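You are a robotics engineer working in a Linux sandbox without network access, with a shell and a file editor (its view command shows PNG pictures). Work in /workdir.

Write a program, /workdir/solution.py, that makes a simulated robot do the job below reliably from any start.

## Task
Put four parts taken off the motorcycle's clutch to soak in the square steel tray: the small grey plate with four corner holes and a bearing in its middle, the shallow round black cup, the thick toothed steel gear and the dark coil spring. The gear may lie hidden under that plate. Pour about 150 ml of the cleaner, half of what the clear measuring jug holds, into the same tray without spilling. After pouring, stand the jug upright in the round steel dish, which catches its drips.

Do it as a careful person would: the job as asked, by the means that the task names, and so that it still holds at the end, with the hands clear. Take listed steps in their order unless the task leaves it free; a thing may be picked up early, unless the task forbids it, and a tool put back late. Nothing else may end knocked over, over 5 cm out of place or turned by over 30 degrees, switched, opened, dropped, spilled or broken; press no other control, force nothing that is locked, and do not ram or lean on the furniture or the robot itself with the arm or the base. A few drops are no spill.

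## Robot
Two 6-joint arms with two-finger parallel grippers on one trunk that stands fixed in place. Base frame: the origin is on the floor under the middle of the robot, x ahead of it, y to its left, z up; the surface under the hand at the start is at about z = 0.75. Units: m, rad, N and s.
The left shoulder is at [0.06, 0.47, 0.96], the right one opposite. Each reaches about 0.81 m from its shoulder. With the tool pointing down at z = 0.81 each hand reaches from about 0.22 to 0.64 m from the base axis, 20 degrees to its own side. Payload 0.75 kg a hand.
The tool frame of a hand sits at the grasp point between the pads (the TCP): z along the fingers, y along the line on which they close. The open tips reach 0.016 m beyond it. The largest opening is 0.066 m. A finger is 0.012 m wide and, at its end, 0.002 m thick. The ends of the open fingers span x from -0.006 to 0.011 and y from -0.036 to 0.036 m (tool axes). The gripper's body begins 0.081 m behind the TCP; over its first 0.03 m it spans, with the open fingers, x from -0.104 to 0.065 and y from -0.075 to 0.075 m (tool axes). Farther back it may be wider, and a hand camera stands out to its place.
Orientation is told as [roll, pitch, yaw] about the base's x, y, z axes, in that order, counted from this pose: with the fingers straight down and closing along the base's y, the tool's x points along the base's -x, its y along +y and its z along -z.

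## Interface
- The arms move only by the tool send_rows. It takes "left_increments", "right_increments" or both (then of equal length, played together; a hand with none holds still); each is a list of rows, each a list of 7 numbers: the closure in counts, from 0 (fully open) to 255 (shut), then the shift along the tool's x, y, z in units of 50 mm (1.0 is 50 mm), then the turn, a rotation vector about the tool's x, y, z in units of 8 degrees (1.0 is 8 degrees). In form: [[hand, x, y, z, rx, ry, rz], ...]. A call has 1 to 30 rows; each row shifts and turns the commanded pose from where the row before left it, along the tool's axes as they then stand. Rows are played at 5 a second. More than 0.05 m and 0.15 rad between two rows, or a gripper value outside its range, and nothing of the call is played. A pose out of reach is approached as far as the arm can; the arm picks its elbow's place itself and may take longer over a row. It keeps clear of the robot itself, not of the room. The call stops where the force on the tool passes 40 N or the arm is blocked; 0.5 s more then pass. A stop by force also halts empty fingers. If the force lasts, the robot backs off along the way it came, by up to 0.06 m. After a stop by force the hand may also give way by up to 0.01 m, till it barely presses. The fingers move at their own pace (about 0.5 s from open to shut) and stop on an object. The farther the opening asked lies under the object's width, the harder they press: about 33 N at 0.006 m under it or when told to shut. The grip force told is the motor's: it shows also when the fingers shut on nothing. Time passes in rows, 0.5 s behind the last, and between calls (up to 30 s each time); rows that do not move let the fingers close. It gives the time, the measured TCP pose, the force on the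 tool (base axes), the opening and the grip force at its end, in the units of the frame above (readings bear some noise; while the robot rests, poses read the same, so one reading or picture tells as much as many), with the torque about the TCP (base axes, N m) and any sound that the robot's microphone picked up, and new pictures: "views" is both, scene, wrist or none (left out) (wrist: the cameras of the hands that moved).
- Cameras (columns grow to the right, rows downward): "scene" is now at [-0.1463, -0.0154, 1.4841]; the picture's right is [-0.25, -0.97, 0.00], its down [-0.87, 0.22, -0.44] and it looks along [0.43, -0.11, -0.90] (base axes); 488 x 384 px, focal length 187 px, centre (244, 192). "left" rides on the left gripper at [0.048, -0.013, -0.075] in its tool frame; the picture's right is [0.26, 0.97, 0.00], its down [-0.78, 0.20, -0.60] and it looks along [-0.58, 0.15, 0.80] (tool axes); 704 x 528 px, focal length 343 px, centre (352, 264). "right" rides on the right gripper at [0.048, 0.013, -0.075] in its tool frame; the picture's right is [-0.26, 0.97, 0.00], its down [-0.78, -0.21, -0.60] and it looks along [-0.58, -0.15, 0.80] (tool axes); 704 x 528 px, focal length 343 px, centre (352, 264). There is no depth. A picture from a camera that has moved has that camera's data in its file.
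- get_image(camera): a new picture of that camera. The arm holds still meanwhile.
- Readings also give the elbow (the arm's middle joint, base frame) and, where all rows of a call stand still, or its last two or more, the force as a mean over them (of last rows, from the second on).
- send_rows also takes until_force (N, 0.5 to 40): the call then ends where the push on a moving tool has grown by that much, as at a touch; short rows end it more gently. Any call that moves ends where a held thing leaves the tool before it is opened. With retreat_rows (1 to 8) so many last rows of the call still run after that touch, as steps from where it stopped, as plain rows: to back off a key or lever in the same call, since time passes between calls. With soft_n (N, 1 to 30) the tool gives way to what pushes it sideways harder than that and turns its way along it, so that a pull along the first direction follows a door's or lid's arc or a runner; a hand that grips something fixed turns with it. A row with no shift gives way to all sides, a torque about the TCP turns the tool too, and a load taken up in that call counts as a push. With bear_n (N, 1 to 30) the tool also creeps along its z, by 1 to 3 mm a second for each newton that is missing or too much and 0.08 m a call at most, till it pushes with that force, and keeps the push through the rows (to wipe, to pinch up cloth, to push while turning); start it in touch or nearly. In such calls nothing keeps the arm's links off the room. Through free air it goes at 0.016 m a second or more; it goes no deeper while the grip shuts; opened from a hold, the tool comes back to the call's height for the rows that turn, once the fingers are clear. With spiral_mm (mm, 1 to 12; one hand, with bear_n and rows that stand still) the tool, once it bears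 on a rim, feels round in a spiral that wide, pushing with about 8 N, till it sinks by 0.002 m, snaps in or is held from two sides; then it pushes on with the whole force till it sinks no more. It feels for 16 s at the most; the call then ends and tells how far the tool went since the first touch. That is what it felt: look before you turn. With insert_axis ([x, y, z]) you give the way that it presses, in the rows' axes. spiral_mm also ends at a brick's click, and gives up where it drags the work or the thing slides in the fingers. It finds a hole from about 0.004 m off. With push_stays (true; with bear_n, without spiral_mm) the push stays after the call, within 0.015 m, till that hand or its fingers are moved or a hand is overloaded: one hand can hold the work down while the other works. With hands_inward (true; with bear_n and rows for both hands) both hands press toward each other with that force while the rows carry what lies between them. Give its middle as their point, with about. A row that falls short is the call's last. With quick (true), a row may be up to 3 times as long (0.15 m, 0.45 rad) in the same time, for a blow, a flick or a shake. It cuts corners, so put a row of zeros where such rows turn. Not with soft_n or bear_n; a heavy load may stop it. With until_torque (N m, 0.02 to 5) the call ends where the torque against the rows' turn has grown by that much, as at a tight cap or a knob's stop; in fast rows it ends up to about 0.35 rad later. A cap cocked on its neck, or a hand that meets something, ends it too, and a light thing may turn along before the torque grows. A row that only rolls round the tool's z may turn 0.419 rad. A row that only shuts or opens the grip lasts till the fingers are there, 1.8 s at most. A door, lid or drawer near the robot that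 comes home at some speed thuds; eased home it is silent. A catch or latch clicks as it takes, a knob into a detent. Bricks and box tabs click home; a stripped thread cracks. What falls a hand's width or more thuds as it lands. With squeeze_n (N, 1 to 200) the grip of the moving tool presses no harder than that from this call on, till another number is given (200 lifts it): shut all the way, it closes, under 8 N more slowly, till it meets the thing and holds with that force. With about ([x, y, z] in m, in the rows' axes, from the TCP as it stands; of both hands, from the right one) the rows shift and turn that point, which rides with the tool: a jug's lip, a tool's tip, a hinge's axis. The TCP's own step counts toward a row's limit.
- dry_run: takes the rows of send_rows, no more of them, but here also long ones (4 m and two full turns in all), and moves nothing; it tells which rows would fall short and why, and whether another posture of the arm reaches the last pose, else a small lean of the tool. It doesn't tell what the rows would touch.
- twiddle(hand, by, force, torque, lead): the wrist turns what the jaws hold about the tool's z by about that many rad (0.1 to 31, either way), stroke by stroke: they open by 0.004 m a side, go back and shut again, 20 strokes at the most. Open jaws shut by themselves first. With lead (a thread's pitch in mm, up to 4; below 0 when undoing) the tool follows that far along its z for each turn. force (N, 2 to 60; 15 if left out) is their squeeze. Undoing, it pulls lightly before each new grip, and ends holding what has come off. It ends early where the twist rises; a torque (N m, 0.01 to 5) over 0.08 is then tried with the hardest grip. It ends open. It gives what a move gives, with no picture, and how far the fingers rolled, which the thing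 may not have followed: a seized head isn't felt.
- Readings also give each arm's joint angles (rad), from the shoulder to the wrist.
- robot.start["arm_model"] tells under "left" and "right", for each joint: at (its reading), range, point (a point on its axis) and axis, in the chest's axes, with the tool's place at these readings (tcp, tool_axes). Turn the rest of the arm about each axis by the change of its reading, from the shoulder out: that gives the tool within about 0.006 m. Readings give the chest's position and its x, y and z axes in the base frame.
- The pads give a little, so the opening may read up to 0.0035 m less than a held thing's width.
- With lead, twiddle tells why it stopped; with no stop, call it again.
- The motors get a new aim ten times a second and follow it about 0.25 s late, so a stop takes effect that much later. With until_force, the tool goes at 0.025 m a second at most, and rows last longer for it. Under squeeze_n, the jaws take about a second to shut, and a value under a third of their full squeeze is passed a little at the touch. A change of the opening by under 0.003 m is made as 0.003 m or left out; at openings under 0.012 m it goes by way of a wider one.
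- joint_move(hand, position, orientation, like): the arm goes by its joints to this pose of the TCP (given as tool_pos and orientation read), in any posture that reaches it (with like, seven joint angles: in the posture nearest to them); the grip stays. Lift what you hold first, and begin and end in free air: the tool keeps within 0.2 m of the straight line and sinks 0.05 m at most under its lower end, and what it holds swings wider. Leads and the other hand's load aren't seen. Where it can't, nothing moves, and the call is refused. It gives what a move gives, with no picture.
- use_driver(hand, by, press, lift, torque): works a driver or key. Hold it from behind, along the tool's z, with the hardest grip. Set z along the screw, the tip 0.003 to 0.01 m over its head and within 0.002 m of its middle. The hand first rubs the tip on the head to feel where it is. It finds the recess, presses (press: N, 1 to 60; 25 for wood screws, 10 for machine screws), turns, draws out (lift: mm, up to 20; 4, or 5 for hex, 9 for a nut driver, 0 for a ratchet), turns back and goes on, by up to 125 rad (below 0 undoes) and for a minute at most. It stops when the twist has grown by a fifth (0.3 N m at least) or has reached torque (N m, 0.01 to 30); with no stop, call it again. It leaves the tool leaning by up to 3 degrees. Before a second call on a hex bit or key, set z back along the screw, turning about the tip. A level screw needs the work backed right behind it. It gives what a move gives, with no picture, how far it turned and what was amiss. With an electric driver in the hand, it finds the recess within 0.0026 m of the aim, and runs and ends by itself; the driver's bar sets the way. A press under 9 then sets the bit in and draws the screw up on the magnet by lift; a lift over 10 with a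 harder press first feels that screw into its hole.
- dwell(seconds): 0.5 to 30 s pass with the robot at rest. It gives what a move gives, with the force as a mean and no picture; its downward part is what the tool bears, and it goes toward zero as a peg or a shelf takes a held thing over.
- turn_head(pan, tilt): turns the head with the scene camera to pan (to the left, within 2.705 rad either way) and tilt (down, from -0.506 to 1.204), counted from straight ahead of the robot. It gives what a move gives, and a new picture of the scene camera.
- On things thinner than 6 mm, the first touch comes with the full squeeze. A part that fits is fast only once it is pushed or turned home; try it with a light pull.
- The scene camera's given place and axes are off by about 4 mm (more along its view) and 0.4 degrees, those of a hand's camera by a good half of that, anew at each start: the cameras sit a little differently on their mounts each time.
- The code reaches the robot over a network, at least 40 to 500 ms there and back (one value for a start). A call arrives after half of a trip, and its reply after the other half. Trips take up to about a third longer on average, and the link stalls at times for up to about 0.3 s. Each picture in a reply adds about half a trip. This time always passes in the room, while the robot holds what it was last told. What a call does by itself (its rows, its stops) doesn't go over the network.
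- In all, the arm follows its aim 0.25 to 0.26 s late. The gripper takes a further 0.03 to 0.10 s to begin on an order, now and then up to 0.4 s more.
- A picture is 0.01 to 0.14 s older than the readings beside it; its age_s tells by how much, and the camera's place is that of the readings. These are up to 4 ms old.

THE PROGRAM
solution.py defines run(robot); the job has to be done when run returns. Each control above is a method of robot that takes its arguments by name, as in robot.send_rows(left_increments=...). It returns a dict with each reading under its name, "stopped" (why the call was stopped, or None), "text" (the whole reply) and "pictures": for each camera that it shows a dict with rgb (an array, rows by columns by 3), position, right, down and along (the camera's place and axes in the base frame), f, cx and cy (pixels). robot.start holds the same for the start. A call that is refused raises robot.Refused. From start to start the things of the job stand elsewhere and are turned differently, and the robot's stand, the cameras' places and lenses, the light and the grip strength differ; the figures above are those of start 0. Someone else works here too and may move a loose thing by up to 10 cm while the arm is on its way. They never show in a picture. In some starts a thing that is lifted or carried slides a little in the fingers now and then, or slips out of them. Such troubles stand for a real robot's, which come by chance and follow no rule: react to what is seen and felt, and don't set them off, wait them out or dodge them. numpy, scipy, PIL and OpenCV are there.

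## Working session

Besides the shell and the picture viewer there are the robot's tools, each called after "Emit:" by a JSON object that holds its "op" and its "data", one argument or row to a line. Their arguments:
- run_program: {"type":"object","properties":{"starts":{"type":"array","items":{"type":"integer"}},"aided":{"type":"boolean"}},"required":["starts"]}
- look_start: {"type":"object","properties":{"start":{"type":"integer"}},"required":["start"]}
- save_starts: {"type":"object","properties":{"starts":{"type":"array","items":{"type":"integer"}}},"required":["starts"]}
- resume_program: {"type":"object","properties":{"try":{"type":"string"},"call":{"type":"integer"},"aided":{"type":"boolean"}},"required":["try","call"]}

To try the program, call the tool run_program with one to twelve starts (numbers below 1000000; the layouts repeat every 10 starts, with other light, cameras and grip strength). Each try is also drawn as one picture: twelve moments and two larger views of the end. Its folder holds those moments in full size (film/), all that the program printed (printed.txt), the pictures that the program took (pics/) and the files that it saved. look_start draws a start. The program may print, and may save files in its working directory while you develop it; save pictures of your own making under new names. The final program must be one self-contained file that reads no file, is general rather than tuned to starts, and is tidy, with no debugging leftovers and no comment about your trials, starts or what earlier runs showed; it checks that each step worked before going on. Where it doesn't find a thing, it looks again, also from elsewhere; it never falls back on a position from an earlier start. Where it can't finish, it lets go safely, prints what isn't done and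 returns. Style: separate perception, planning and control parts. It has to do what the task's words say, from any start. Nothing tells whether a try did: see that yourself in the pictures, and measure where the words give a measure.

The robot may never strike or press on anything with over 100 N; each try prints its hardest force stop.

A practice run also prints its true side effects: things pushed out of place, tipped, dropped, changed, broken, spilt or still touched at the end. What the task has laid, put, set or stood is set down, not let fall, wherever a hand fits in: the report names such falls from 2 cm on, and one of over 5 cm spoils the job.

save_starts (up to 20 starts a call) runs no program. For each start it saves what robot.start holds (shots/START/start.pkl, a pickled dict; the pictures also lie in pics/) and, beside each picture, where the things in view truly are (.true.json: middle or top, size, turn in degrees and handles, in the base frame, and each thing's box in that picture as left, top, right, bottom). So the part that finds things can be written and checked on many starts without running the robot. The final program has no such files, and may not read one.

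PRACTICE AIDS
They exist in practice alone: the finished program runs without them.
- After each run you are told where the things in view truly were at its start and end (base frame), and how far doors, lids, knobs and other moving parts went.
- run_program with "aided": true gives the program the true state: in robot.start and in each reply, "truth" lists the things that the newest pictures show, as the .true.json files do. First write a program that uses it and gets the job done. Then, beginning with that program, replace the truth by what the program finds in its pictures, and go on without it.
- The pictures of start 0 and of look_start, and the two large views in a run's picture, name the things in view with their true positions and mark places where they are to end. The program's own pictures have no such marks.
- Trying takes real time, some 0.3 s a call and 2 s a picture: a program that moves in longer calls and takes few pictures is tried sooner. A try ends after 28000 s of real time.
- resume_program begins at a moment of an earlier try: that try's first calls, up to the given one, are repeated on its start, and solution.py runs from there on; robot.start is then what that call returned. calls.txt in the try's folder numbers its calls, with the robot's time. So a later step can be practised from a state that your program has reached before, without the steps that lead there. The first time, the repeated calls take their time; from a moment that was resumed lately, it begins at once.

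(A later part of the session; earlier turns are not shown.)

```bash
cd /workdir; cat dev/src/60_arm.py
```

```text
# ======================================================================================
# Control: one arm
# ======================================================================================

ROW_SHIFT, ROW_TURN, ROWS_A_CALL = 0.05, np.radians(8), 30      # units of a row, and the longest call
FAST, STEADY, SLOW = 1.0, 0.4, 0.12                             # paces, as shares of the longest row


class Stopped(Exception):
    """A move ended early."""


def grip_counts(opening):
    return int(np.clip(round((FULL_OPENING - opening) / 0.00026), 0, 255))


class Arm:
    """Moves one arm along joint paths, making up for the friction in its joints."""

    STILL = np.array([0.6, 0.6, 1.0, 2.5, 2.0, 3.0]) * 1e-3     # joint errors too small to act on

    def __init__(self, robot, side, world):
        self.robot, self.side, self.world = robot, side, world
        self.limb, self.told = world.limbs[side], Limb(side)    # as calibrated, and as the robot takes it to be
        self.camera = Camera(self.limb, robot.start)
        self.grip, self.load = 0, None
        self.extra_lag = {1: np.zeros(6), -1: np.zeros(6)}      # learned, for each way a joint can move
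        self.unladen_lag = self.extra_lag
        self._take(robot.start)
        self._aim_at_reading()

    @property
    def joints(self):
        return self.limb.posture

    @property
    def tool(self):
        return self.limb.tool(self.joints)

    @property
    def width(self):
        return self.limb.opening

    def _take(self, reply):
        self.reply = reply
        for side, limb in self.world.limbs.items():
            limb.posture, limb.opening = read_joints(reply, side), reply[side + '_width']
        if self.load:
            self.world.things[self.load.name] = self.tool @ self.load.seat

    def _aim_at_reading(self):
        self.aim, self.aim_pose = self.joints, read_tool(self.reply, self.side)
        self.straining = np.zeros(6)    # the way in which each joint's aim pulls against its friction
        self.resting = self.joints      # where the arm was when its aims were last eased

    def _usual_lag(self, joints, way):
        """By how much each joint rests off its aim after moving this way."""
        reach = norm((self.told.links(joints)[1] - SHOULDER[self.side])[:2])
        if way > 0:
            return np.array([-3, -10 + 30 * reach, -2, -7, -4, -4]) * 1e-3
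        return np.array([3, 14 + 62 * reach, 14, 6, 5, 5]) * 1e-3

    def _aims_for(self, path):
        """Joint aims that make the arm run along the path, and the way each joint moves last."""
        aims, reached, ways = [self.aim], self.joints, np.zeros(6)
        for goal in path:
            aim = aims[-1]
            for way in (1, -1):
                moving = way * (goal - reached) > self.STILL
                aim = np.where(moving, goal - self._usual_lag(goal, way) - self.extra_lag[way], aim)
                reached, ways = np.where(moving, goal, reached), np.where(moving, way, ways)
            aims.append(np.clip(aim, JOINT_LOW + 0.005, JOINT_HIGH - 0.005))
        return np.array(aims), ways

    def _paced(self, aims, pace):
        """The aims spaced out as rows, in runs of one call each that start and end gently."""
        poses = self.told.tool(aims)
        turns = norm(rotation_vector(transposed(poses.axes[:-1]) @ poses.axes[1:]))
        steps = np.max([norm(np.diff(poses.point, axis=0)) / 0.045, turns / 0.135, np.abs(np.diff(aims, axis=0)).max(1) / 0.25], 0)
        way = np.r_[0, np.cumsum(steps + 1e-9)]
        rows = int(np.ceil(way[-1] / pace * 1.3)) + 1
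        calls = int(np.ceil(rows / ROWS_A_CALL))
        rows = int(np.ceil(rows / calls))
        speed = np.minimum(1, np.minimum(np.arange(rows) + 0.5, rows - 0.5 - np.arange(rows)) / (0.2 * rows))
        for call in range(calls):
            marks = (call + np.cumsum(speed) / speed.sum()) * way[-1] / calls
            yield np.stack([np.interp(marks, way, joint) for joint in aims.T], 1)

    def _send(self, rows, **options):
        reply = self.robot.send_rows(**{self.side + '_increments': rows}, **options)
        self._take(reply)
        trouble = reply['stopped'] or next((key for key in reply if 'out of reach' in key), None)
        if self.load and self.width < self.load.least_width:
            trouble = f'the {self.load.name} has left the hand'
            self.hold(None)
        if trouble:
            self._aim_at_reading()
            raise Stopped(trouble)

    def _play(self, aims):
        rows = []
        for aim in aims:
            pose = self.told.tool(aim)
            step = self.aim_pose.inverse() @ pose
            rows.append([self.grip, *(step.point / ROW_SHIFT).tolist(), *(rotation_vector(step.axes) / ROW_TURN).tolist()])
            self.aim, self.aim_pose = aim, pose
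        self._send(rows)

    def follow(self, path, pace=FAST, touching=False):
        """Run along a path. Where the hand may touch something, its lag is not learned from."""
        aims, ways = self._aims_for(np.atleast_2d(path))
        for run in self._paced(aims, pace):
            self._play(run)
        self.straining = np.where(ways, ways, self.straining)
        if not touching:
            for way in (1, -1):
                lag = self.joints - self.aim - self._usual_lag(self.joints, way)
                self.extra_lag[way] = np.where(ways == way, np.clip(lag, -0.04, 0.04), self.extra_lag[way])

    def rest(self):
        """Keep the arm from creeping while it holds still: ease its aims to the middle of the joints' friction."""
        slack = (self._usual_lag(self.joints, -1) - self._usual_lag(self.joints, 1)) / 2
        if self.straining.any():
            excess = self.straining * slack
        elif norm(self.tool.point - self.limb.tool(self.resting).point) > 0.0007:
            excess = np.clip(3 * (self.joints - self.resting), -slack / 2, slack / 2)
        else:
            return
        self._play(np.linspace(self.aim, self.aim - excess, 3)[1:])
        self.straining, self.resting = np.zeros(6), self.joints

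    def settle(self, joints, tolerance=0.0012, tries=4):
        """Work off what is left of the error at a posture."""
        for _ in range(tries):
            if norm(self.tool.point - self.limb.tool(joints).point) < tolerance:
                break
            self.follow(joints, STEADY)

    def travel(self, goal):
        """Go to a posture through free air."""
        if np.isnan(goal).any():
            raise Stuck(f'the {self.side} arm cannot reach there')
        if bend_of(goal) != bend_of(self.joints):
            self.rebend(bend_of(goal))
        self.follow(free_path(self.world, self.limb, self.joints, goal, self.width))

    def glide(self, *goals, pace=STEADY, touching=False):
        """Take the tool straight through poses. Gives the posture of the last one."""
        path = tool_line(self.limb, self.joints, *goals)
        if path is None:
            raise Stuck(f'the {self.side} arm cannot reach along a straight line')
        self.follow(path, pace, touching)
        return path[-1]

    def reach(self, tool, stand_off):
        """Bring the tool to a pose exactly, slowly and from one side. Tells whether it got there."""
        approach = tool.towards(stand_off, [0.9, 0.5])
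        for tolerance in (0.003, 0.0035, 0.005):
            self.glide(approach[0], approach[1], pace=SLOW)
            there = self.glide(tool, pace=SLOW, touching=True)
            if norm(self.tool.point - tool.point) < 0.008:
                self.settle(there, 0.0018, tries=2)
            if norm(self.tool.point - tool.point) < tolerance:
                return True
        return False

    def park(self):
        if np.abs(self.joints - PARKED[1]).max() > 0.1:
            self.travel(PARKED[1])

    def rebend(self, bend):
        """Bend the wrist to its other side, high above everything."""
        self.travel(PARKED[-bend])
        self.jump(PARKED[bend])

    def jump(self, joints):
        """Let the robot move the joints itself; the aim is then known exactly."""
        pose = self.told.tool(joints)
        angles = Rotation.from_matrix(pose.axes @ FINGERS_DOWN).as_euler('xyz')
        reply = self.robot.joint_move(hand=self.side, position=pose.point.tolist(), orientation=angles.tolist(),
                                      like=np.insert(joints, 2, 0).tolist())
        self._take(reply)
        self.aim, self.aim_pose = joints, pose
        if reply['stopped']:
            self._aim_at_reading()
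            raise Stopped(reply['stopped'])

        if grip_counts(opening) != self.grip:
            self.grip = grip_counts(opening)
            self._send([[self.grip, 0, 0, 0, 0, 0, 0]] * 3)

    def hold(self, load):
        """Note what is in the hand from now on. The lag learned under a load is dropped with it."""
        if self.load is None:
            self.unladen_lag = self.extra_lag
        self.load, self.extra_lag = load, dict(self.unladen_lag)

    def wait(self, seconds):
        self._take(self.robot.dwell(seconds=seconds))

    def look(self):
        picture = self.robot.get_image(camera=self.side)['pictures'][self.side]
        return View(self.camera, picture, bend_of(self.joints), self.width, self.world.other_arm(self.limb))
```

```bash
cd /workdir; cat dev/src/50_plan.py
```

```text
# ======================================================================================
# Planning: taking, carrying and setting down
# ======================================================================================

CARRY_HEIGHT = {'part': 0.804, 'jug': 0.815}    # of a carried thing's foot
TRAY_FLOOR = DISH_FLOOR = FLOOR + 0.0035
JUG_MASS = 0.43                                 # kg, filled


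def rings(*radii_and_heights):
    return np.concatenate([circle(radius, z, 16)[:, :3] for radius, z in radii_and_heights])


HULLS = {
    'tray': rounded_square(0.085, 0.014, 0.04, 16)[:, :3],
    'dish': rings((0.078, 0.031)),
    'jug': np.r_[rings((0.05, 0), (0.054, 0.07), (0.06, 0.145)), [(0.071, 0, 0.145), (-0.1, 0, 0.03), (-0.1, 0, 0.13)]],
    'plate': rounded_square(0.027, 0.009, 0, 8)[:, :3],
    'cup': rings((0.028, 0)),
    'gear': rings((0.029, 0)),
    'spring': np.array([(x, y, z) for x in (-0.017, 0, 0.017) for y, z in ((-0.009, 0.009), (0, 0), (0.009, 0.009))]),
}


@dataclass(frozen=True)
class Load:
    """A thing in a hand: its pose in the tool frame, its width, and the opening that frees it."""
    name: str
    seat: Pose
    width: float
    opening: float
    by_handle: bool = False

    def stand_off(self, tool):
        """From where the hand comes to the thing, and to where it leaves it."""
        return tool.backed_off(0.055) if self.by_handle else tool.shifted(0.045 * UP)

    def outlook(self, tool):
        """Where the hand stops on its way to the thing, with the thing in front of its camera."""
        return self.stand_off(tool) if self.by_handle else tool.backed_off(0.035).shifted(0.02 * UP)

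    @property
    def least_width(self):
        """Fingers that close further than this are empty."""
        return max(self.width - 0.0075, 0.002)

    def tool_for(self, pose):
        return pose @ self.seat.inverse()

    def ease(self, limb, joints):
        """How far postures are from the limits of the arm's reach and strength; bad below 0."""
        moment = limb.moment(joints, JUG_MASS * (self.name == 'jug'), self.seat.carry(0.045 * UP[None])[0])
        return np.fmin(comfort(joints), SHOULDER_STRENGTH - moment)

    def room(self, world, limb, joints, ground=-1.0):
        """The least distance of the opened hand, its arm and the load from other things, for each posture."""
        hull = (limb.tool(joints) @ self.seat).carry(HULLS[self.name])
        return np.minimum(world.clearance(limb, joints, self.opening, ground, (self.name,)),
                          world.distance(hull, -1.0, (self.name,)).min(-1))


@dataclass(frozen=True)
class Plan:
    """A way to do a step. Its merit is 1 at best, and it is unsafe below 0."""
    merit: float
    tool: Pose = None
    load: Load = None
    path: np.ndarray = None
    bend: int = 1


NO_PLAN = Plan(-np.inf)


def best_of(plans, enough=np.inf):
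    best = NO_PLAN
    for plan in plans:
        best = plan if plan.merit > best.merit else best
        if best.merit >= enough:
            break
    return best


def merit_of(room, ample_room, ease):
    return np.minimum(np.minimum(room / ample_room, (ease + 0.02) / 0.17), 1)


def trust_in(world, limb, postures):
    """A factor on a merit that falls from 1 as the arm dips to where unseen things may stand."""
    return 1 / (1 + 80 * max(0, -world.headroom(limb, postures).min()))


@dataclass(frozen=True)
class Grip:
    """A way to pinch a part: its width there, the finger tips' height on it, and the hand's headings on it."""
    width: float
    height: float
    headings: np.ndarray
    cost: float = 0.0


ALL_ROUND = np.radians(np.arange(0, 360, 5))
GRIPS = {
    'plate': [Grip(0.033, 0.0055, ALL_ROUND), Grip(0.0536, 0.001, np.radians([0, 90, 180, 270]), 0.6)],
    'cup': [Grip(0.055, 0.003, ALL_ROUND)],
    'gear': [Grip(0.057, 0.003, ALL_ROUND)],
    'spring': [Grip(0.018, 0.003, np.radians([-8, 0, 8, 172, 180, 188])), Grip(0.034, 0.003, np.radians([90, 270]), 0.5)],
}
PAD = np.array([0.005, 0.0, 0.009])     # the spot of the pads that pinches, in the tool frame
FINGER_END = np.array([(-0.005, 0.0, 0.016), (0.011, 0.0, 0.016)])


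def pinches(world, limb, name, grip, clutter, tried):
    """The best way to take a part with a given grip, from above, avoiding headings that have failed."""
    part = world.things[name]
    opening = min(FULL_OPENING, grip.width + 0.018)
    heading, lean = combinations(part.heading() + grip.headings, np.arange(0.1, 0.9, 0.04))
    axes = tool_axes(heading, lean)
    point = part.point - apply(axes, PAD)
    point[:, 2] = part.point[2] + grip.height - (FINGER_END @ transposed(axes))[..., 2].min(-1)
    tools = Pose(point, axes)
    joints = limb.solve(tools, 1)
    ease = np.minimum(comfort(joints), comfort(limb.solve(tools.shifted(0.06 * UP), 1)))
    keep = np.flatnonzero(ease > -0.02)
    if not len(keep):
        return NO_PLAN
    landing = np.array([(x, side * (opening / 2 + y), 0) for x in np.linspace(-0.014, 0.008, 12)
                        for y in np.linspace(0.002, 0.014, 7) for side in (-1, 1)])
    busy = clutter(standing(part.point, heading[keep]).carry(landing)).mean(-1)
    room = world.clearance(limb, joints[keep], opening, -1.0, (name,))
    merit = merit_of(room + 0.003, 0.009, ease[keep] + 0.07) - grip.cost - 0.8 * busy - 0.7 * lean[keep] ** 2
    for failed in tried:
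        merit -= 0.3 * np.exp(-(wrap(heading[keep] - failed) / 0.25) ** 2)
    tool = tools[keep[np.argmax(merit)]]
    return Plan(merit.max(), tool, Load(name, tool.inverse() @ part, grip.width, opening))


def plan_pick(world, limb, name, clutter, tried):
    return best_of(pinches(world, limb, name, grip, clutter, tried) for grip in GRIPS[name])


def plan_place(world, limb, load):
    """Where to set a part down in the tray: level if possible, with room for the hand and for the other parts."""
    tray, tries = world.things['tray'], 4000
    draw = np.random.default_rng(0).uniform
    spots = np.c_[np.sign(draw(-1, 1, (tries, 2))) * (0.048 - 0.048 * draw(0, 1, (tries, 2)) ** 3), np.zeros(tries)]
    swing, tip = draw(-2.2, 2.2, tries), np.maximum(0, draw(-0.15, 0.3, tries))
    lean = np.arccos(-load.seat.axes[2, 2])
    axes = tool_axes(bearing(tray.point - limb.base.point) + swing, lean - tip)
    underside = np.r_[load.seat.carry(HULLS[load.name]), FINGER_END] @ transposed(axes)
    point = tray.carry(spots) - apply(axes, load.seat.point)
    point[:, 2] = TRAY_FLOOR + 0.0005 - underside[..., 2].min(-1)
    tools = Pose(point, axes)
    joints = limb.solve(tools, 1)
    ease = np.minimum(comfort(joints), comfort(limb.solve(tools.shifted(0.06 * UP), 1)))
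    keep = np.flatnonzero(ease > 0)
    if not len(keep):
        return NO_PLAN
    cornered = np.minimum(np.abs(spots[keep, :2]), 0.04).sum(-1) / 0.08
    merit = merit_of(load.room(world, limb, joints[keep]), 0.011, ease[keep])
    best = np.argmax(merit + 1.2 * cornered - 0.8 * tip[keep] - 0.04 * np.abs(swing[keep]))
    return Plan(merit[best], tools[keep[best]], load)


def plan_carry(world, limb, joints, load, goal, enough=0.7, rises=(0, 0.04, 0.12),
               asides=(0, 0.05, -0.05, 0.11, -0.11, 0.18, -0.18)):
    """A low path that takes a load, as upright as it is, from one hovering pose to another, round what stands between."""
    start = limb.tool(joints) @ load.seat
    swing = wrap(goal.heading() - start.heading())
    leaning = Pose(goal.point, turn(2, -swing) @ goal.axes)
    shares = np.linspace(0, 1, 7)[1:]
    sideways = np.cross(UP, along(bearing(goal.point - start.point)))
    detours = [aside * sideways + rise * UP for rise in rises for aside in asides]

    def attempt(swing, detour):
        poses = start.towards(leaning, shares)
        poses = Pose(poses.point + np.minimum(1, 2 * np.sin(np.pi * shares))[:, None] * detour, turn(2, swing * shares) @ poses.axes)
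        path = tool_line(limb, joints, *(load.tool_for(poses[i]) for i in range(len(shares))))
        if path is None:
            return NO_PLAN
        merit = merit_of(load.room(world, limb, path[::3], CLUTTER_TOP - 0.015).min(), 0.01, load.ease(limb, path).min())
        directness = 1 - 0.6 * norm(detour) - 2 * detour[2] - 0.02 * abs(swing)
        return Plan(merit * directness * trust_in(world, limb, path[::3]), path=path)

    swings = [swing] + [swing - 2 * np.pi * np.sign(swing)] * bool(abs(swing) > 2)
    return best_of((attempt(swing, detour) for detour in detours for swing in swings), enough)


# ======================================================================================
# Planning: the jug
# ======================================================================================

LIP = np.array([0.0705, 0.0, 0.145])
SPOUT_REACH = 0.066             # from the jug's axis to where the liquid runs over
HANDLE_THICKNESS, HANDLE_OPENING = 0.0095, 0.03
HANDLE_SPOT = np.array([0.003, 0.0, -0.011])    # in the tool frame: so deep that the finger fills the handle's bend
JUG_HEADINGS = ALL_ROUND[::2]
TURNING_LIFT = 0.003            # just enough to take the jug's weight off the floor
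STEEPEST_POUR = np.radians(80)


def tipped(upright, tilts):
    """Poses of the jug as it tips from an upright pose, with its lip sinking straight down."""
    tilts = np.asarray(tilts, float)
    height = np.maximum(FLOOR + 0.1, upright.point[2] + LIP[2] * np.cos(tilts) - 0.02 * np.sin(tilts))
    axes = upright.axes @ turn(1, tilts)
    return Pose(at_height(upright.carry(LIP[None])[0], 0) + height[..., None] * UP - apply(axes, LIP), axes)


def plan_pour(world, limb, joints, load):
    """The way to the side of the tray from which the hand can best tip the jug."""
    middle = at_height(world.things['tray'].point, CARRY_HEIGHT['jug'] + 0.005)
    outward = along(bearing(middle - limb.base.point))
    options = []
    for heading, nearer in itertools.product(JUG_HEADINGS, (0, 0.032)):
        upright = standing(middle - nearer * outward - (LIP[0] + 0.025) * along(heading), heading)
        tipping = limb.solve(load.tool_for(tipped(upright, np.linspace(0, STEEPEST_POUR, 12))), bend_of(joints))
        ease = load.ease(limb, tipping).min()
        if ease > 0 and np.abs(tipping[:, 4]).min() > 0.4 and np.abs(np.diff(tipping, axis=0)).max() < 0.5:
            merit = merit_of(load.room(world, limb, tipping).min(), 0.022, ease)
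            options.append((merit * trust_in(world, limb, tipping) * (1 - 5 * nearer), upright))
    return best_arrival(world, limb, joints, load, options)


def plan_set_jug(world, limb, joints, load, foot, worths=1.0):
    """The way to above a spot, with the heading at which the hand can best stand the jug there and leave."""
    options = []
    for heading, worth in np.broadcast(JUG_HEADINGS, worths):
        above, down = standing(at_height(foot, CARRY_HEIGHT['jug']), heading), load.tool_for(standing(foot, heading))
        stages = np.array([limb.solve(tool, bend_of(joints)) for tool in (
            load.tool_for(above), down, load.stand_off(down), load.stand_off(down).shifted(0.05 * UP))])
        ease = load.ease(limb, stages).min()
        if ease > 0 and np.abs(np.diff(stages, axis=0)).max() < 1:
            room = world.clearance(limb, stages, load.opening, CLUTTER_TOP - 0.015, ('jug',)).min()
            room = min(room, world.distance(standing(foot, heading).carry(HULLS['jug'][-2:]), -1.0, ('jug', 'dish')).min())
            options.append((worth * merit_of(room, 0.015, ease) * trust_in(world, limb, stages) ** 0.3, above))
    return best_arrival(world, limb, joints, load, options)


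def plan_stand(world, limb, joints, load):
    return plan_set_jug(world, limb, joints, load, at_height(world.things['dish'].point, DISH_FLOOR))


def best_arrival(world, limb, joints, load, options):
    """Of several goals, each with its merit, the best one that a load can be carried to."""
    now = (limb.tool(joints) @ load.seat).heading()
    options = [(merit * (1 - 0.05 * abs(wrap(goal.heading() - now))), goal) for merit, goal in options if merit > 0]
    best = NO_PLAN
    for merit, goal in sorted(options, key=lambda option: -option[0])[:12]:
        if merit > 1.1 * best.merit:
            carry = plan_carry(world, limb, joints, load, goal, enough=0.8 * merit)
            if carry.merit > 0:
                best = best_of([best, Plan(min(merit, 1.2 * carry.merit), load.tool_for(goal), load, carry.path)])
    return best


def plan_jug_grip(world, limb, steps, pitches=(0.13, 0.0, 0.26), enough=0.6):
    """The grip that serves best for the given steps: from the side, with one finger hooked under the handle's upper arm."""
    jug = world.things['jug']

    def hold(side, pitch, roll):
        axes = turn(1, -roll) @ tool_axes(side * np.pi / 2, np.pi / 2 - pitch, side * np.pi / 2)
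        return Pose(HANDLE_TOP - axes @ HANDLE_SPOT, axes)

    def attempt(pitch, bend, side):
        tool = jug @ hold(side, pitch, 0.14)
        load = Load('jug', hold(side, pitch / 2, 0.2).inverse(), HANDLE_THICKNESS, HANDLE_OPENING, by_handle=True)
        before = load.stand_off(tool)
        start = limb.solve(before.shifted(0.04 * UP), bend)
        reach = tool_line(limb, start, before, tool) if comfort(start) > 0 else None
        lift = None if reach is None else tool_line(limb, reach[-1], tool.shifted((CARRY_HEIGHT['jug'] - jug.point[2]) * UP))
        if lift is None:
            return NO_PLAN
        room = world.clearance(limb, reach[::3], load.opening, CLUTTER_TOP - 0.015, ('jug',)).min()
        merit = merit_of(room, 0.015, load.ease(limb, np.r_[reach, lift]).min()) * trust_in(world, limb, reach[::3]) ** 0.3
        joints = lift[-1]
        for step in steps:
            plan = step(world, limb, joints, load) if merit > 0 else NO_PLAN
            if plan.merit <= 0:
                return NO_PLAN
            merit, joints = min(merit, plan.merit), plan.path[-1]
        return Plan(merit * (1 - pitch ** 2 * 3 - 0.1 * (bend < 0)), tool, load, bend=bend)

    return best_of(itertools.starmap(attempt, itertools.product(pitches, (1, -1), (1, -1))), enough)


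def handle_merits(world, limb, foot, step):
    """For each heading of the jug at a spot: how well a hand could take it there, give or take a little, and do a step."""
    headings = JUG_HEADINGS[::2]
    merits = np.maximum(0, [plan_jug_grip(world.imagined(jug=standing(foot, heading)), limb, (step,), (0.13,), 0.5).merit
                            for heading in headings])
    return np.interp(JUG_HEADINGS, headings, merits * (1 + np.roll(merits, 1) + np.roll(merits, -1)) / 3, period=2 * np.pi)


def plan_rim_turn(world, limb, joints, load, heading):
    goal = standing(world.things['jug'].point + TURNING_LIFT * UP, heading)
    return plan_carry(world, limb, joints, load, goal, rises=(0,), asides=(0,))


def plan_rim_grip(world, limb, heading):
    """The grip on the jug's wall, from above, with which the hand can turn the jug to a heading."""
    jug = world.things['jug']

    def attempt(lean, flip, place):
        wall = Pose(np.array([0.0567, 0, 0.131]), turn(1, JUG_FLARE) @ tool_axes(np.pi / 2, lean, flip))
        load = Load('jug', (standing(np.zeros(3), place) @ wall).inverse(), 0.004, 0.032)
        ends = [load.tool_for(pose) for pose in (jug, standing(jug.point, heading))]
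        stages = np.array([limb.solve(tool, 1) for tool in ends + [load.stand_off(tool) for tool in ends]])
        if comfort(stages).min() < 0.05:
            return NO_PLAN
        return Plan(plan_rim_turn(world, limb, stages[0], load, heading).merit * (1 - 0.4 * abs(lean)), ends[0], load)

    places = np.radians([90, -90, 120, -120, 60, -60, 145, -145])
    return best_of(itertools.starmap(attempt, itertools.product((0, 0.3, -0.3), (0, np.pi), places)), enough=0.9)


def slid(seat, now):
    """Whether a load sits otherwise in the hand, by more than the cameras' error."""
    change = seat.inverse() @ now
    return norm(rotation_vector(change.axes)[:2]) > 0.05 or norm(change.carry(LIP[None])[0] - LIP) > 0.015


def swung(seat):
    """Whether the jug has slid so far round its handle's bend that it needs a new grip."""
    return abs(seat.axes[0, 2]) > 0.48


def retained(tilt):
    """The millilitres that stay in the jug at a tilt."""
    z = np.linspace(JUG_FLOOR, LIP[2], 300)
    radius = JUG_RADIUS + JUG_FLARE * z
    crest = LIP[2] * np.cos(tilt) - SPOUT_REACH * np.sin(tilt)
    edge = np.clip((z * np.cos(tilt) - crest) / np.sin(tilt) / radius, -1, 1)
    return 1e6 * np.mean(radius ** 2 * (np.arccos(edge) - edge * np.sqrt(1 - edge ** 2))) * (z[-1] - z[0])


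def tilt_retaining(millilitres):
    tilts = np.radians(np.arange(88, 20, -0.5))
    return np.interp(millilitres, [retained(tilt) for tilt in tilts], tilts)
```

```bash
cd /workdir; cat dev/devlog.py; echo ------; cat dev/x2.py; echo ------; cat dev/x22.py; echo -----; cat dev/lg; ls runs | tail -30
```

```text
import pickle,time,traceback
np.set_printoptions(suppress=True,precision=4,linewidth=200)
LOG=[]
def log(*a): LOG.append(' '.join(str(x) for x in a))
class Spy:
    def __init__(s,robot): s.r=robot;s.start=robot.start;s.Refused=robot.Refused;s.n=0;s.truth={};s.seat={};s.t=0;s.last=robot.start;s.note(robot.start)
    def note(s,r):
        s.t=r.get('time_s',s.t)
        if 'left_tool_pos' in r: s.hands=np.round([r['left_tool_pos'],r['right_tool_pos']],2).tolist()
        for t in r.get('truth') or []:
            o=s.truth.get(t['name'])
            held=[a for j in JOB for a in j.arms if a.load and NAMES[a.load.name]==t['name']]
            if held and 'left_tool_pos' in r:
                a=held[0];seat=a.limb.tool(read_joints(r,a.side)).inverse().carry(np.array([t['centre']],float))[0];last=s.seat.get(t['name'])
                if last is None or norm(seat-last)>.003: log('   ~seat',t['name'].split()[-1],s.n,(seat*1e3).round(0),'t',t.get('tilt'),'w%.4f'%r[a.side+'_width']);s.seat[t['name']]=seat
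            elif not held:
                s.seat.pop(t['name'],0)
                if o and t['name'] in NAMES.values() and norm(np.subtract(o['centre'],t['centre']))>.0035: log('   ~FREE',t['name'],'@%d-%d'%(o['n'],s.n),o['centre'],'->',t['centre'],'y',t.get('yaw'),'t',t.get('tilt'),s.hands)
            s.truth[t['name']]=dict(t,n=s.n)
    def __getattr__(s,name):
        def f(**kw):
            r=getattr(s.r,name)(**kw);s.n+=1;s.note(r);s.last=r
            for j in JOB:
                for a in j.arms:
                    if a.load and r.get(a.side+'_grasp_force',99)<15: log('   WEAK',s.n,a.load.name,r[a.side+'_grasp_force'],r[a.side+'_width'])
            if r.get('stopped'): log('   STOP',s.n,r['stopped'])
            if r.get('sound') or 'sound' in r.get('text','').lower(): log('   SOUND',s.n,[l for l in r['text'].split('\n') if 'sound' in l.lower()])
            return r
        return f
NAMES={'plate':'clutch lifter plate','tray':'steel soaking tray','cup':'oil spinner cup','gear':'primary drive gear','spring':'used clutch spring','jug':'measuring jug','dish':'steel bolt dish'}
def true_pose(T,k):
    t=T[NAMES[k]];c=np.array(t['centre']);c[2]=t['foot_top_z'][0];a=np.radians(t['yaw'])
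    if k=='jug': return standing(c-.0155*along(np.array(a)),a+np.pi)
    if k=='plate': return standing(c,a+np.pi/4)
    if k=='spring': return standing(at_height(c,t['centre'][2]-.009),a+np.pi/2)
    return standing(c,a)
SHOTS=[];TAG=[''];SPY=[];JOB=[]
def hd(t): return '%s h%.0f l%.2f'%(t.point.round(3),np.degrees(bearing(t.axes[:,2])),np.arccos(-t.axes[2,2]))
def ps(p): return '%s y%.0f t%.1f'%(p.point.round(4),np.degrees(p.heading()),np.degrees(p.tilt()))
def show(x):
    if isinstance(x,Arm): return x.side
    if isinstance(x,Plan): return 'Plan(%.2f %s)'%(x.merit,hd(x.tool) if x.tool else '')
    if isinstance(x,Pose): return ps(x)
    if isinstance(x,(float,np.floating)): return '%.3f'%x
    if isinstance(x,tuple) and len(x)==2 and isinstance(x[0],Pose): return ps(x[0])+' f%.2f'%x[1]
    if isinstance(x,list) and x and isinstance(x[0],View): return 'V%d+%d'%(getattr(x[0],'i',-1),len(x))
    if isinstance(x,list) and x and isinstance(x[0],tuple): return '; '.join(show(y) for y in x[:3])
    if isinstance(x,np.bool_): return str(x)
    if isinstance(x,(str,bool,int)) or x is None: return str(x)
    return ''
def traced(f,tag=False,after=None):
    def g(*a,**k):
        n=SPY[0].n if SPY else 0;t=time.process_time();head=f.__name__+' '+' '.join(filter(None,map(show,a)))
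        if tag: TAG.append(f.__name__+':'+next((x for x in a if isinstance(x,str)),''));log('>',n,'%.0fs'%SPY[0].t,head)
        try: r=f(*a,**k)
        finally:
            if tag: TAG.pop()
        if not tag or after: log('  ',SPY[0].n if SPY else 0,head if not tag else f.__name__,'=',show(r),after(*a) if after else '','(%.0fs)'%(time.process_time()-t) if time.process_time()-t>3 and not tag else '')
        return r
    g.__name__=f.__name__
    return g
def instrument():
    G=globals()
    for k in ('plan_pick','plan_place','sightings','refit_jug','jug_contents','plan_rim_grip','slid'): G[k]=traced(G[k])
    for k in ('locate','watch','gauge','measure','overview'): setattr(Lookout,k,traced(getattr(Lookout,k),True))
    for k in ('soak','take','turn_jug','return_jug','steady','bring_jug','pour','pour_portion','stand_jug','set_down','carry','lift'): setattr(Job,k,traced(getattr(Job,k),True))
    rj=G['refit_jug']
    def refit_jug(v,p):
        r=rj(v,p);t=SPY[0].truth.get(NAMES['jug'],{});log('      true tilt',t.get('tilt'),t.get('centre'),'model',ps(p));return r
    G['refit_jug']=refit_jug
    un=Lookout.unmoved
    def unmoved(s,name,views):
        if views: p,f=refit(name,views,s.world.things[name]);log('   unmoved',name,show(views),'f%.2f'%f,((p.point-s.world.things[name].point)*1e3).round(1))
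        return un(s,name,views)
    Lookout.unmoved=unmoved
    gl=Arm.glide
    def glide(s,*goals,**k):
        r=gl(s,*goals,**k);s.goal=goals[-1].point
        if k.get('touching') or s.load: log('   glide',s.robot.n,s.side,'err',((s.tool.point-goals[-1].point)*1e3).round(1),np.degrees(rotation_vector(s.tool.axes@goals[-1].axes.T)).round(1),'w%.4f'%s.width)
        return r
    Arm.glide=glide
    wt=Arm.wait
    def wait(s,sec):
        wt(s,sec);t=s.robot.truth.get(NAMES['jug'],{});log('   tipped',ps(s.world.things['jug']),'true',t.get('tilt'),t.get('centre'),t.get('foot_top_z'))
    Arm.wait=wait
    sg=Arm.set_grip
    def set_grip(s,o):
        sg(s,o)
        if o==0: log('   shut',s.robot.n,s.side,'e',((s.tool.point-s.goal)*1e3).round(1),'w%.4f'%s.width,'F',s.reply[s.side+'_grasp_force'])
    Arm.set_grip=set_grip
    lk=Arm.look
    def look(s):
        v=lk(s);v.i=len(SHOTS);SHOTS.append(dict(side=s.side,pic=s.robot.last['pictures'][s.side],bend=bend_of(s.joints),width=s.width,hiding=s.world.other_arm(s.limb),truth=dict(s.robot.truth),n=s.robot.n,tag=TAG[-1],postures={h:l.posture for h,l in s.world.limbs.items()},things=dict((k,(p.point,p.axes)) for k,p in s.world.things.items())));return v
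    Arm.look=look
    ji=Job.__init__
    def init(s,r): ji(s,r);JOB.append(s)
    Job.__init__=init
def dump(robot):
    import resource;log('maxrss',resource.getrusage(0).ru_maxrss//1024,'cpu',time.process_time())
    open('log.txt','w').write('\n'.join(LOG)+'\n')
    pickle.dump(dict(start=robot.start,shots=SHOTS,corr={a.side:a.camera.correction for a in JOB[0].arms}),open('data.pkl','wb'))
------
_run=run
def run(robot):
    robot=Spy(robot);SPY.append(robot);instrument()
    try: _run(robot)
    except Exception: print(traceback.format_exc()[-700:])
    finally: dump(robot)
------
# release variants: (depth, first opening, roll to go to or None, back during that, second opening)
VARIANTS=[(.011,.03,None,0,.03),(.011,.03,.1,.004,.03),(.011,.02,None,.012,.03),(.011,.022,.1,.01,.03),(.007,.03,None,0,.03),(.011,.042,.0,.004,.042)]*3
def run(robot):
    robot=Spy(robot);SPY.append(robot)
    try:
        job=Job(robot);job.prepare();W=job.world
        job.lookout.locate('jug');job.park_free_arms()
        jug0=W.things['jug'];t0=true_pose(robot.truth,'jug')
        job.pour();arm=job.holder;bend=bend_of(arm.joints);side=-np.sign(arm.load.seat.axes[1,2])
        home=job.origin
        def T(): return robot.truth[NAMES['jug']]
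        job.park_free_arms()
        job.carry(arm,plan_carry(W,arm.limb,arm.joints,arm.load,standing(at_height(home.point,.815),home.heading())))
        side=np.sign((home.inverse()@arm.tool).axes[1,2])
        for k,(d,o1,r,b,o2) in enumerate(VARIANTS):
            if k:
                t=true_pose(robot.truth,'jug')
                jug=standing(jug0.point+(t.point-t0.point)*[1,1,0],jug0.heading()+wrap(t.heading()-t0.heading()));W.things['jug']=jug
                axes=turn(1,-.14)@tool_axes(side*np.pi/2,np.pi/2-pitch,side*np.pi/2)
                tool=jug@Pose(HANDLE_TOP-axes@[.003,0,-d],axes)
                arm.set_grip(.03);arm.settle(arm.glide(tool.backed_off(.055)));arm.reach(tool,tool.backed_off(.055));arm.set_grip(0)
                arm.hold(Load('jug',arm.tool.inverse()@jug,.0095,.03,True));job.lift(arm,.815)
                up=standing(at_height(home.point,.83),home.heading());arm.glide(arm.load.tool_for(up))
                job.tip(arm,up,1.1,STEADY);job.tip(arm,up,0,STEADY)
            else: pitch=0.0 if abs(arm.tool.axes[2,2])<.04 else .13
            job.lookout.gauge(arm);job.park_free_arms()
            tool=arm.load.tool_for(standing(home.point-.002*UP,home.heading()))
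            arm.settle(arm.glide(tool.shifted(.02*UP)),.002);arm.glide(tool,pace=SLOW,touching=True)
            seat=arm.load.seat;rel=seat.inverse();roll=np.arcsin(-seat.axes[0,2]);here=arm.tool;c0,y0=np.array(T()['centre']),T()['yaw']
            out='d%.0f o%.0f r%s b%.0f | w%.1f roll%.0f tcp%s yaw%.0f |'%(d*1e3,o1*1e3,r,b*1e3,arm.width*1e3,np.degrees(roll),(rel.point*1e3).round(0),np.degrees(np.arcsin(rel.axes[0,2])))
            def st(): return ' %s%+.0f/%.0f z%+.0f'%(np.round((np.array(T()['centre'])-c0)@home.axes*1e3)[:2].astype(int),T()['yaw']-y0,T().get('tilt',0),(arm.tool.point-here.point)[2]*1e3)
            arm.hold(None);arm.set_grip(o1);out+=st();free=here
            if r is not None:
                axes=turn(1,roll-r)@rel.axes;spot=np.array([-.077 if r else -.0745,rel.carry(HANDLE_SPOT[None])[0][1],.132])
                free=here@seat@Pose(spot-axes@HANDLE_SPOT,axes)
            if b: free=free.backed_off(b);arm.glide(here,free,pace=SLOW,touching=True);arm.set_grip(o2);out+=st()
            arm.glide(free,free.backed_off(.025-b),pace=2*SLOW,touching=True);out+=st()
            arm.glide(free.backed_off(.07-b),pace=2*SLOW,touching=True);out+=st()
            print(out)
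    except Exception: print(traceback.format_exc()[-700:])
-----
#!/bin/bash
# lg RUN 'from-regex' 'keep-regex' maxlines
sed -n "/$2/,\$p" /workdir/runs/$1/log.txt | grep -E "$3" | cut -c1-150 | head -${4:-30}
028_start59
029_start60
029_start63
029_start64
029_start65
030_start70
030_start71
030_start72
030_start73
030_start74
030_start75
030_start76
030_start77
030_start78
030_start79
031_start70
031_start76
032_start70
032_start76
033_start70
033_start76
034_start72
034_start73
034_start76
034_start77
034_start78
034_start79
034_start85
035_start70
035_start77
```

```bash
cd /workdir; grep -n -E "FREE|return_jug|set_down|> .* take |steady" runs/034_start72/log.txt | cut -c1-170 | tail -30; echo; sed -n '/return_jug/,$p' runs/034_start72/log.txt | cut -c1-170 | head -40
```

```text
14:> 42 134s take left Plan(0.31 [0.59  0.062 0.792] h-17 l0.50)
28:> 63 191s set_down left [0.2894 0.2118 0.7805] y68 t154.2
40:> 81 227s take left Plan(0.65 [0.544 0.04  0.775] h-10 l0.46)
52:> 99 275s set_down left [0.3619 0.2653 0.7762] y-175 t153.6
63:> 115 310s take left Plan(0.77 [0.597 0.075 0.775] h-25 l0.50)
76:> 129 355s set_down left [0.2858 0.2775 0.7816] y-170 t162.8
79:   ~FREE primary drive gear @134-135 [0.275, 0.278, 0.767] -> [0.275, 0.278, 0.761] y -57.0 t 0 [[0.28, 0.29, 0.78], [0.34, -0.36, 1.1]]
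88:> 148 389s take left Plan(0.94 [0.526 0.197 0.77 ] h180 l0.10)
102:> 169 450s set_down left [0.3526 0.1987 0.7747] y88 t177.4
126:> 214 542s take right Plan(0.97 [ 0.351 -0.057  0.881] h160 l0.07)
140:> 242 625s take left Plan(0.91 [ 0.367 -0.018  0.881] h-68 l1.44)
149:> 255 665s steady left
219:> 339 896s return_jug left
222:> 340 906s steady left
228:> 350 925s set_down left [ 0.3668 -0.0338  0.8799] y6 t87.1
231:   ~FREE measuring jug @353-354 [0.299, -0.036, 0.822] -> [0.316, -0.023, 0.834] y 29.0 t 12 [[0.34, 0.02, 0.92], [0.35, -0.37, 1.1]]
234:   ~FREE measuring jug @354-355 [0.316, -0.023, 0.834] -> [0.328, -0.021, 0.822] y 26.0 t 0 [[0.35, 0.02, 0.94], [0.35, -0.37, 1.1]]
242:> 389 1008s take right Plan(0.62 [0.388 0.011 0.881] h116 l1.44)
251:> 406 1049s steady right
262:> 421 1093s steady right
268:> 431 1114s set_down right [ 0.5369 -0.3017  0.884 ] y-79 t90.9

> 339 896s return_jug left
> 339 896s carry left Plan(0.36 [ 0.368 -0.035  0.945] h-84 l1.62)
   ~seat jug 340 [-56. -70. -11.] t 1 w0.0075
> 340 906s steady left
> 340 906s gauge left
   348 refit_jug V94+3 [ 0.2951 -0.0351  0.8101] y-170 t0.6 = [ 0.2944 -0.036   0.8095] y-167 t0.2 f0.33  
      true tilt 0 [0.301, -0.032, 0.881] model [ 0.2951 -0.0351  0.8101] y-170 t0.6
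   348 jug_contents V94+3 [ 0.2944 -0.036   0.8095] y-167 t0.2 = 147.300  
   glide 350 left err [ 0.4 -0.4  0.7] [ 0.1 -0.3  0. ] w0.0075
> 350 925s set_down left [ 0.3668 -0.0338  0.8799] y6 t87.1
   glide 351 left err [-0.6 -0.2 -0.2] [ 0.1  0.  -0. ] w0.0072
   glide 352 left err [ 0.8 -0.7  2.5] [-0.6  0.1  0.1] w0.0072
   ~FREE measuring jug @353-354 [0.299, -0.036, 0.822] -> [0.316, -0.023, 0.834] y 29.0 t 12 [[0.34, 0.02, 0.92], [0.35, -0.37, 1.1]]
   glide 354 left err [ -2.6   1.4 -11.2] [ 0.6  0.4 -0.2] w0.0303
> 354 934s locate tray
   ~FREE measuring jug @354-355 [0.316, -0.023, 0.834] -> [0.328, -0.021, 0.822] y 26.0 t 0 [[0.35, 0.02, 0.94], [0.35, -0.37, 1.1]]
   361 sightings tray V97+3 1.000 = [0.3223 0.2469 0.7492] y86 t0.0 f0.58; [0.3505 0.2448 0.7491] y86 t0.0 f0.37  
> 361 947s locate dish
   368 sightings dish V100+3 1.000 = [ 0.5178 -0.2283  0.7504] y0 t0.0 f0.54  
> 368 963s locate jug
   378 sightings jug V103+5 1.000 = [ 0.3238 -0.0297  0.7494] y-153 t0.0 f0.40  
   388 sightings jug V108+5 1.000 = [ 0.3232 -0.03    0.7495] y-155 t0.0 f0.43  
   388 jug_contents V108+5 [ 0.3232 -0.03    0.7495] y-155 t0.0 = 167.228  
> 389 1008s take right Plan(0.62 [0.388 0.011 0.881] h116 l1.44)
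> 398 1029s watch jug right
   unmoved jug V113+1 f0.40 [-0.1 -1.8  0. ]
   unmoved jug V113+1 f0.40 [-0.1 -1.8  0. ]
   glide 403 right err [-0.2  0.6  0.9] [-0.   0.2  0. ] w0.0306
   shut 404 right e [-0.2  1.   1. ] w0.0093 F 26.0
> 404 1044s lift right 0.815
   ~seat jug 405 [-55.  71.   3.] t 4 w0.0084
   glide 405 right err [-3.2 -1.1 -8.9] [-0.9  0.2  0.4] w0.0084
> 406 1049s steady right
> 406 1049s gauge right
   414 refit_jug V114+3 [ 0.335  -0.0365  0.8105] y-154 t5.5 = [ 0.3334 -0.0326  0.8107] y-155 t5.2 f0.32  
      true tilt 5 [0.332, -0.021, 0.884] model [ 0.335  -0.0365  0.8105] y-154 t5.5
   414 jug_contents V114+3 [ 0.3334 -0.0326  0.8107] y-155 t5.2 = 145.409  
> 415 1067s carry right Plan(0.91 [ 0.539 -0.301  0.946] h11 l1.50)
   ~seat jug 416 [-57.  71.  -2.] t 2 w0.0084
   ~seat jug 417 [-55.  72. -11.] t 4 w0.0081
```

```bash
cd /workdir; cat dev/src/00_head.py dev/src/10_kin.py
```

```text
"""Put four clutch parts into the steel tray, pour 150 ml of cleaner over them, stand the jug in the dish.

The file has five parts: geometry, kinematics, perception, planning and control. Lengths are in
metres and angles in radians, in the robot's base frame unless a name says otherwise.
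"""
import copy
import itertools
from dataclasses import dataclass, replace

import cv2
import numpy as np
from scipy.spatial import cKDTree
from scipy.spatial.transform import Rotation

# ======================================================================================
# Geometry: frames, and the dimensions of the robot and of the things of the job
# ======================================================================================

UP = np.array([0.0, 0.0, 1.0])
FLOOR = 0.75                    # the surface that the things lie on
CLUTTER_TOP = 0.795             # tools and parts that lie about stay below this
DECK_FRONT, DECK_TOP = 0.18, 0.835
WORK_AREA = (0.19, 0.78, -0.48, 0.46)   # x from, x to, y from, y to


def turn(axis, angle):
    """Rotation matrices about x (0), y (1) or z (2) for any array of angles."""
    angle = np.asarray(angle, float)
    i, j = (axis + 1) % 3, (axis + 2) % 3
    matrix = np.zeros(angle.shape + (3, 3))
    matrix[..., axis, axis] = 1
    matrix[..., i, i] = matrix[..., j, j] = np.cos(angle)
    matrix[..., j, i] = np.sin(angle)
    matrix[..., i, j] = -np.sin(angle)
    return matrix


def rotation(vector):
    return Rotation.from_rotvec(vector).as_matrix()


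def rotation_vector(matrix):
    return Rotation.from_matrix(matrix).as_rotvec()


def transposed(matrix):
    return np.swapaxes(matrix, -1, -2)


def apply(matrix, vector):
    return np.einsum('...ij,...j->...i', matrix, vector)


def norm(vector):
    return np.linalg.norm(vector, axis=-1)


def unit(vector):
    return vector / np.maximum(norm(vector), 1e-9)[..., None]


def wrap(angle):
    return (angle + np.pi) % (2 * np.pi) - np.pi


def bearing(vector):
    return np.arctan2(vector[..., 1], vector[..., 0])


def along(heading):
    """Level unit vectors that point in these headings."""
    return np.stack([np.cos(heading), np.sin(heading), np.zeros_like(heading)], -1)


def at_height(point, z):
    return np.array([point[0], point[1], z])


def combinations(*ranges):
    """One flat array for each range, running through all their combinations."""
    return [grid.ravel() for grid in np.meshgrid(*ranges, indexing='ij')]


@dataclass
class Pose:
    """A frame, or an array of frames: origin and axes (as columns)."""
    point: np.ndarray
    axes: np.ndarray

    def __matmul__(self, other):
        return Pose(self.point + apply(self.axes, other.point), self.axes @ other.axes)

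    def __getitem__(self, index):
        return Pose(self.point[index], self.axes[index])

    def inverse(self):
        return Pose(-apply(transposed(self.axes), self.point), transposed(self.axes))

    def shifted(self, shift):
        return Pose(self.point + shift, self.axes)

    def backed_off(self, distance):
        return self.shifted(-np.asarray(distance)[..., None] * self.axes[..., 2])

    def carry(self, points):
        """Points given in this frame, in the outer frame."""
        return self.point[..., None, :] + points @ transposed(self.axes)

    def towards(self, other, fractions):
        """Frames on the straight way to another one."""
        fractions = np.asarray(fractions)[:, None]
        spin = rotation_vector(self.axes.T @ other.axes)
        return Pose(self.point + fractions * (other.point - self.point), self.axes @ rotation(fractions * spin))

    def heading(self):
        return bearing(self.axes[..., 0])

    def tilt(self):
        return np.arccos(np.clip(self.axes[..., 2, 2], -1, 1))


def standing(point, heading=0.0):
    return Pose(np.asarray(point, float), turn(2, heading))


# ======================================================================================
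# Kinematics
# ======================================================================================

SHOULDER = {'left': np.array([0.06, 0.47, 0.96]), 'right': np.array([0.06, -0.47, 0.96])}
MIRROR = {'left': np.array([-1, 1, 1, -1, 1, -1]), 'right': np.ones(6)}
UPPER_ARM, FOREARM, HAND_LENGTH = np.array([0.0596, 0.0, 0.3]), 0.3, 0.2
JOINT_LOW = np.array([-3.054, -1.815, 0.035, -3.054, -1.83, -3.054])
JOINT_HIGH = np.array([3.054, 1.2217, 3.107, 3.054, 2.199, 3.054])
FINGERS_DOWN = np.diag([-1.0, 1.0, -1.0])
WRIST_TO_TOOL = turn(1, np.pi / 2)
FULL_OPENING = 0.066
SHOULDER_STRENGTH = 1.22        # kg m that the shoulder lifts with some reserve
PARKED = {1: np.array([0.35, -0.3, 1.75, 0.0, 1.5, 0.0]),         # for each side that the wrist bends to
          -1: np.array([0.35, -0.3, 2.3, 0.0, -0.4, 0.0])}


def tool_axes(heading, lean, spin=0.0):
    """Axes of a hand that points down, leans its fingers towards a heading and spins about them."""
    return turn(2, heading) @ turn(1, -np.asarray(lean)) @ FINGERS_DOWN @ turn(2, spin)


class Limb:
    """The linkage of one arm. Joint vectors are the motors' readings; any array of them will do."""

    def __init__(self, side):
        self.side = side
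        self.base = standing(SHOULDER[side])    # calibration corrects the base and the offsets
        self.offsets = np.zeros(6)
        self.posture, self.opening = None, None

    def links(self, joints):
        """Elbow, wrist and tool pose."""
        q = np.moveaxis((joints + self.offsets) * MIRROR[self.side], -1, 0)
        upper = self.base.axes @ turn(2, q[0]) @ turn(1, q[1])
        lower = upper @ turn(1, q[2] - np.pi / 2)
        hand = lower @ turn(0, q[3]) @ turn(1, q[4]) @ turn(0, q[5])
        elbow = self.base.point + upper @ UPPER_ARM
        wrist = elbow + FOREARM * lower[..., 0]
        return elbow, wrist, Pose(wrist + HAND_LENGTH * hand[..., 0], hand @ WRIST_TO_TOOL)

    def tool(self, joints):
        return self.links(joints)[2]

    def solve(self, tool, bend):
        """Joint vectors for tool poses, with the wrist bent to the given side; NaN out of reach."""
        tool = self.base.inverse() @ tool
        wrist = tool.point - HAND_LENGTH * tool.axes[..., 2]
        span, upper, kink = norm(wrist), norm(UPPER_ARM), np.arctan2(UPPER_ARM[0], UPPER_ARM[2])
        with np.errstate(invalid='ignore'):
            at_shoulder = np.arccos((upper ** 2 + span ** 2 - FOREARM ** 2) / (2 * upper * span))
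            at_elbow = np.arccos((upper ** 2 + FOREARM ** 2 - span ** 2) / (2 * upper * FOREARM))
        base = bearing(wrist)
        shoulder = np.arctan2(norm(wrist[..., :2]), wrist[..., 2]) - at_shoulder - kink
        elbow = np.pi - at_elbow + kink
        rest = transposed(turn(2, base) @ turn(1, shoulder + elbow - np.pi / 2)) @ tool.axes @ WRIST_TO_TOOL.T
        return MIRROR[self.side] * np.stack([
            base, shoulder, elbow,
            np.arctan2(bend * rest[..., 1, 0], -bend * rest[..., 2, 0]),
            bend * np.arccos(np.clip(rest[..., 0, 0], -1, 1)),
            np.arctan2(bend * rest[..., 0, 1], bend * rest[..., 0, 2])], -1) - self.offsets

    def moment(self, joints, mass, centre):
        """The kg m on the shoulder, with a mass in the hand whose centre is given in the tool frame."""
        elbow, wrist, tool = self.links(joints)
        outward = unit((wrist - self.base.point) * [1, 1, 0])
        weights = ((0.79, (self.base.point + elbow) / 2), (0.74, (elbow + wrist) / 2),
                   (0.96, wrist + 0.09 * tool.axes[..., 2]), (mass, tool.point + apply(tool.axes, centre)))
        return sum(kilograms * ((place - self.base.point) * outward).sum(-1) for kilograms, place in weights)

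    def spheres(self, joints, opening=FULL_OPENING):
        """Centres and radii of spheres that cover the hand, the forearm and, last, the upper arm."""
        elbow, wrist, tool = self.links(joints)
        hand = hand_spheres(opening)
        share = np.linspace(0, 1, 7)[:, None]
        upper = self.base.point + share * (elbow - self.base.point)[..., None, :]
        lower = elbow[..., None, :] + share * (wrist - elbow)[..., None, :]
        return np.concatenate([tool.carry(hand[:, :3]), lower, upper], -2), np.r_[hand[:, 3], [0.04] * 14]


def bend_of(joints):
    return 1 if joints[4] > 0 else -1


def comfort(joints):
    """How far postures are from joint limits, a straight wrist, and a straight or folded elbow; bad below 0."""
    limits = np.minimum(joints - JOINT_LOW, JOINT_HIGH - joints).min(-1) - 0.07
    margin = np.minimum(limits, np.minimum(np.abs(joints[..., 4]) - 0.25, 1.14 - np.abs(joints[..., 2] - 1.56)))
    return np.nan_to_num(margin, nan=-1.0)


def read_tool(reply, side):
    axes = Rotation.from_euler('xyz', reply[side + '_orientation']).as_matrix() @ FINGERS_DOWN
    return Pose(np.array(reply[side + '_tool_pos']), axes)


def read_joints(reply, side):
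    """The six joint angles, taken from the tool's pose where that reads finer than they do."""
    coarse = np.delete(reply[side + '_joint angles'], 2)
    fine = Limb(side).solve(read_tool(reply, side), bend_of(coarse))
    return fine if np.all(np.abs(fine - coarse) < 0.03) else coarse


def finger_points(opening):
    """Points on the edges of both wedge-shaped fingers, in the tool frame."""
    z = np.linspace(0.015, -0.06, 11)
    share = (0.015 - z) / 0.065
    sides = (-0.004 - 0.024 * share, 0.003 - 0.003 * share, 0.010 + 0.018 * share)
    faces = (opening / 2 + 0.005 * share, opening / 2 + 0.003 + 0.028 * share)
    finger = np.concatenate([np.stack([x, y, z], -1) for x in sides for y in faces])
    return np.stack([finger, finger * [1, -1, 1]])


def hand_spheres(opening):
    """Rows of x, y, z and radius that cover the hand, in the tool frame."""
    fingers = np.pad(finger_points(opening).reshape(-1, 3), ((0, 0), (0, 1)))
    rail = [(x, y, -0.096, 0.016) for x in (-0.016, 0.016) for y in np.linspace(-0.06, 0.06, 7)]
    lens = [(0.05, y, z, 0.013) for y in (-0.013, 0.013) for z in (-0.078, -0.096)]
    housing = [(x, 0, -0.108, 0.03) for x in (-0.055, -0.085)]
    motor = [(0, 0, z, 0.042) for z in (-0.135, -0.165, -0.2)]
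    return np.concatenate([fingers, rail, lens, housing, motor])
```

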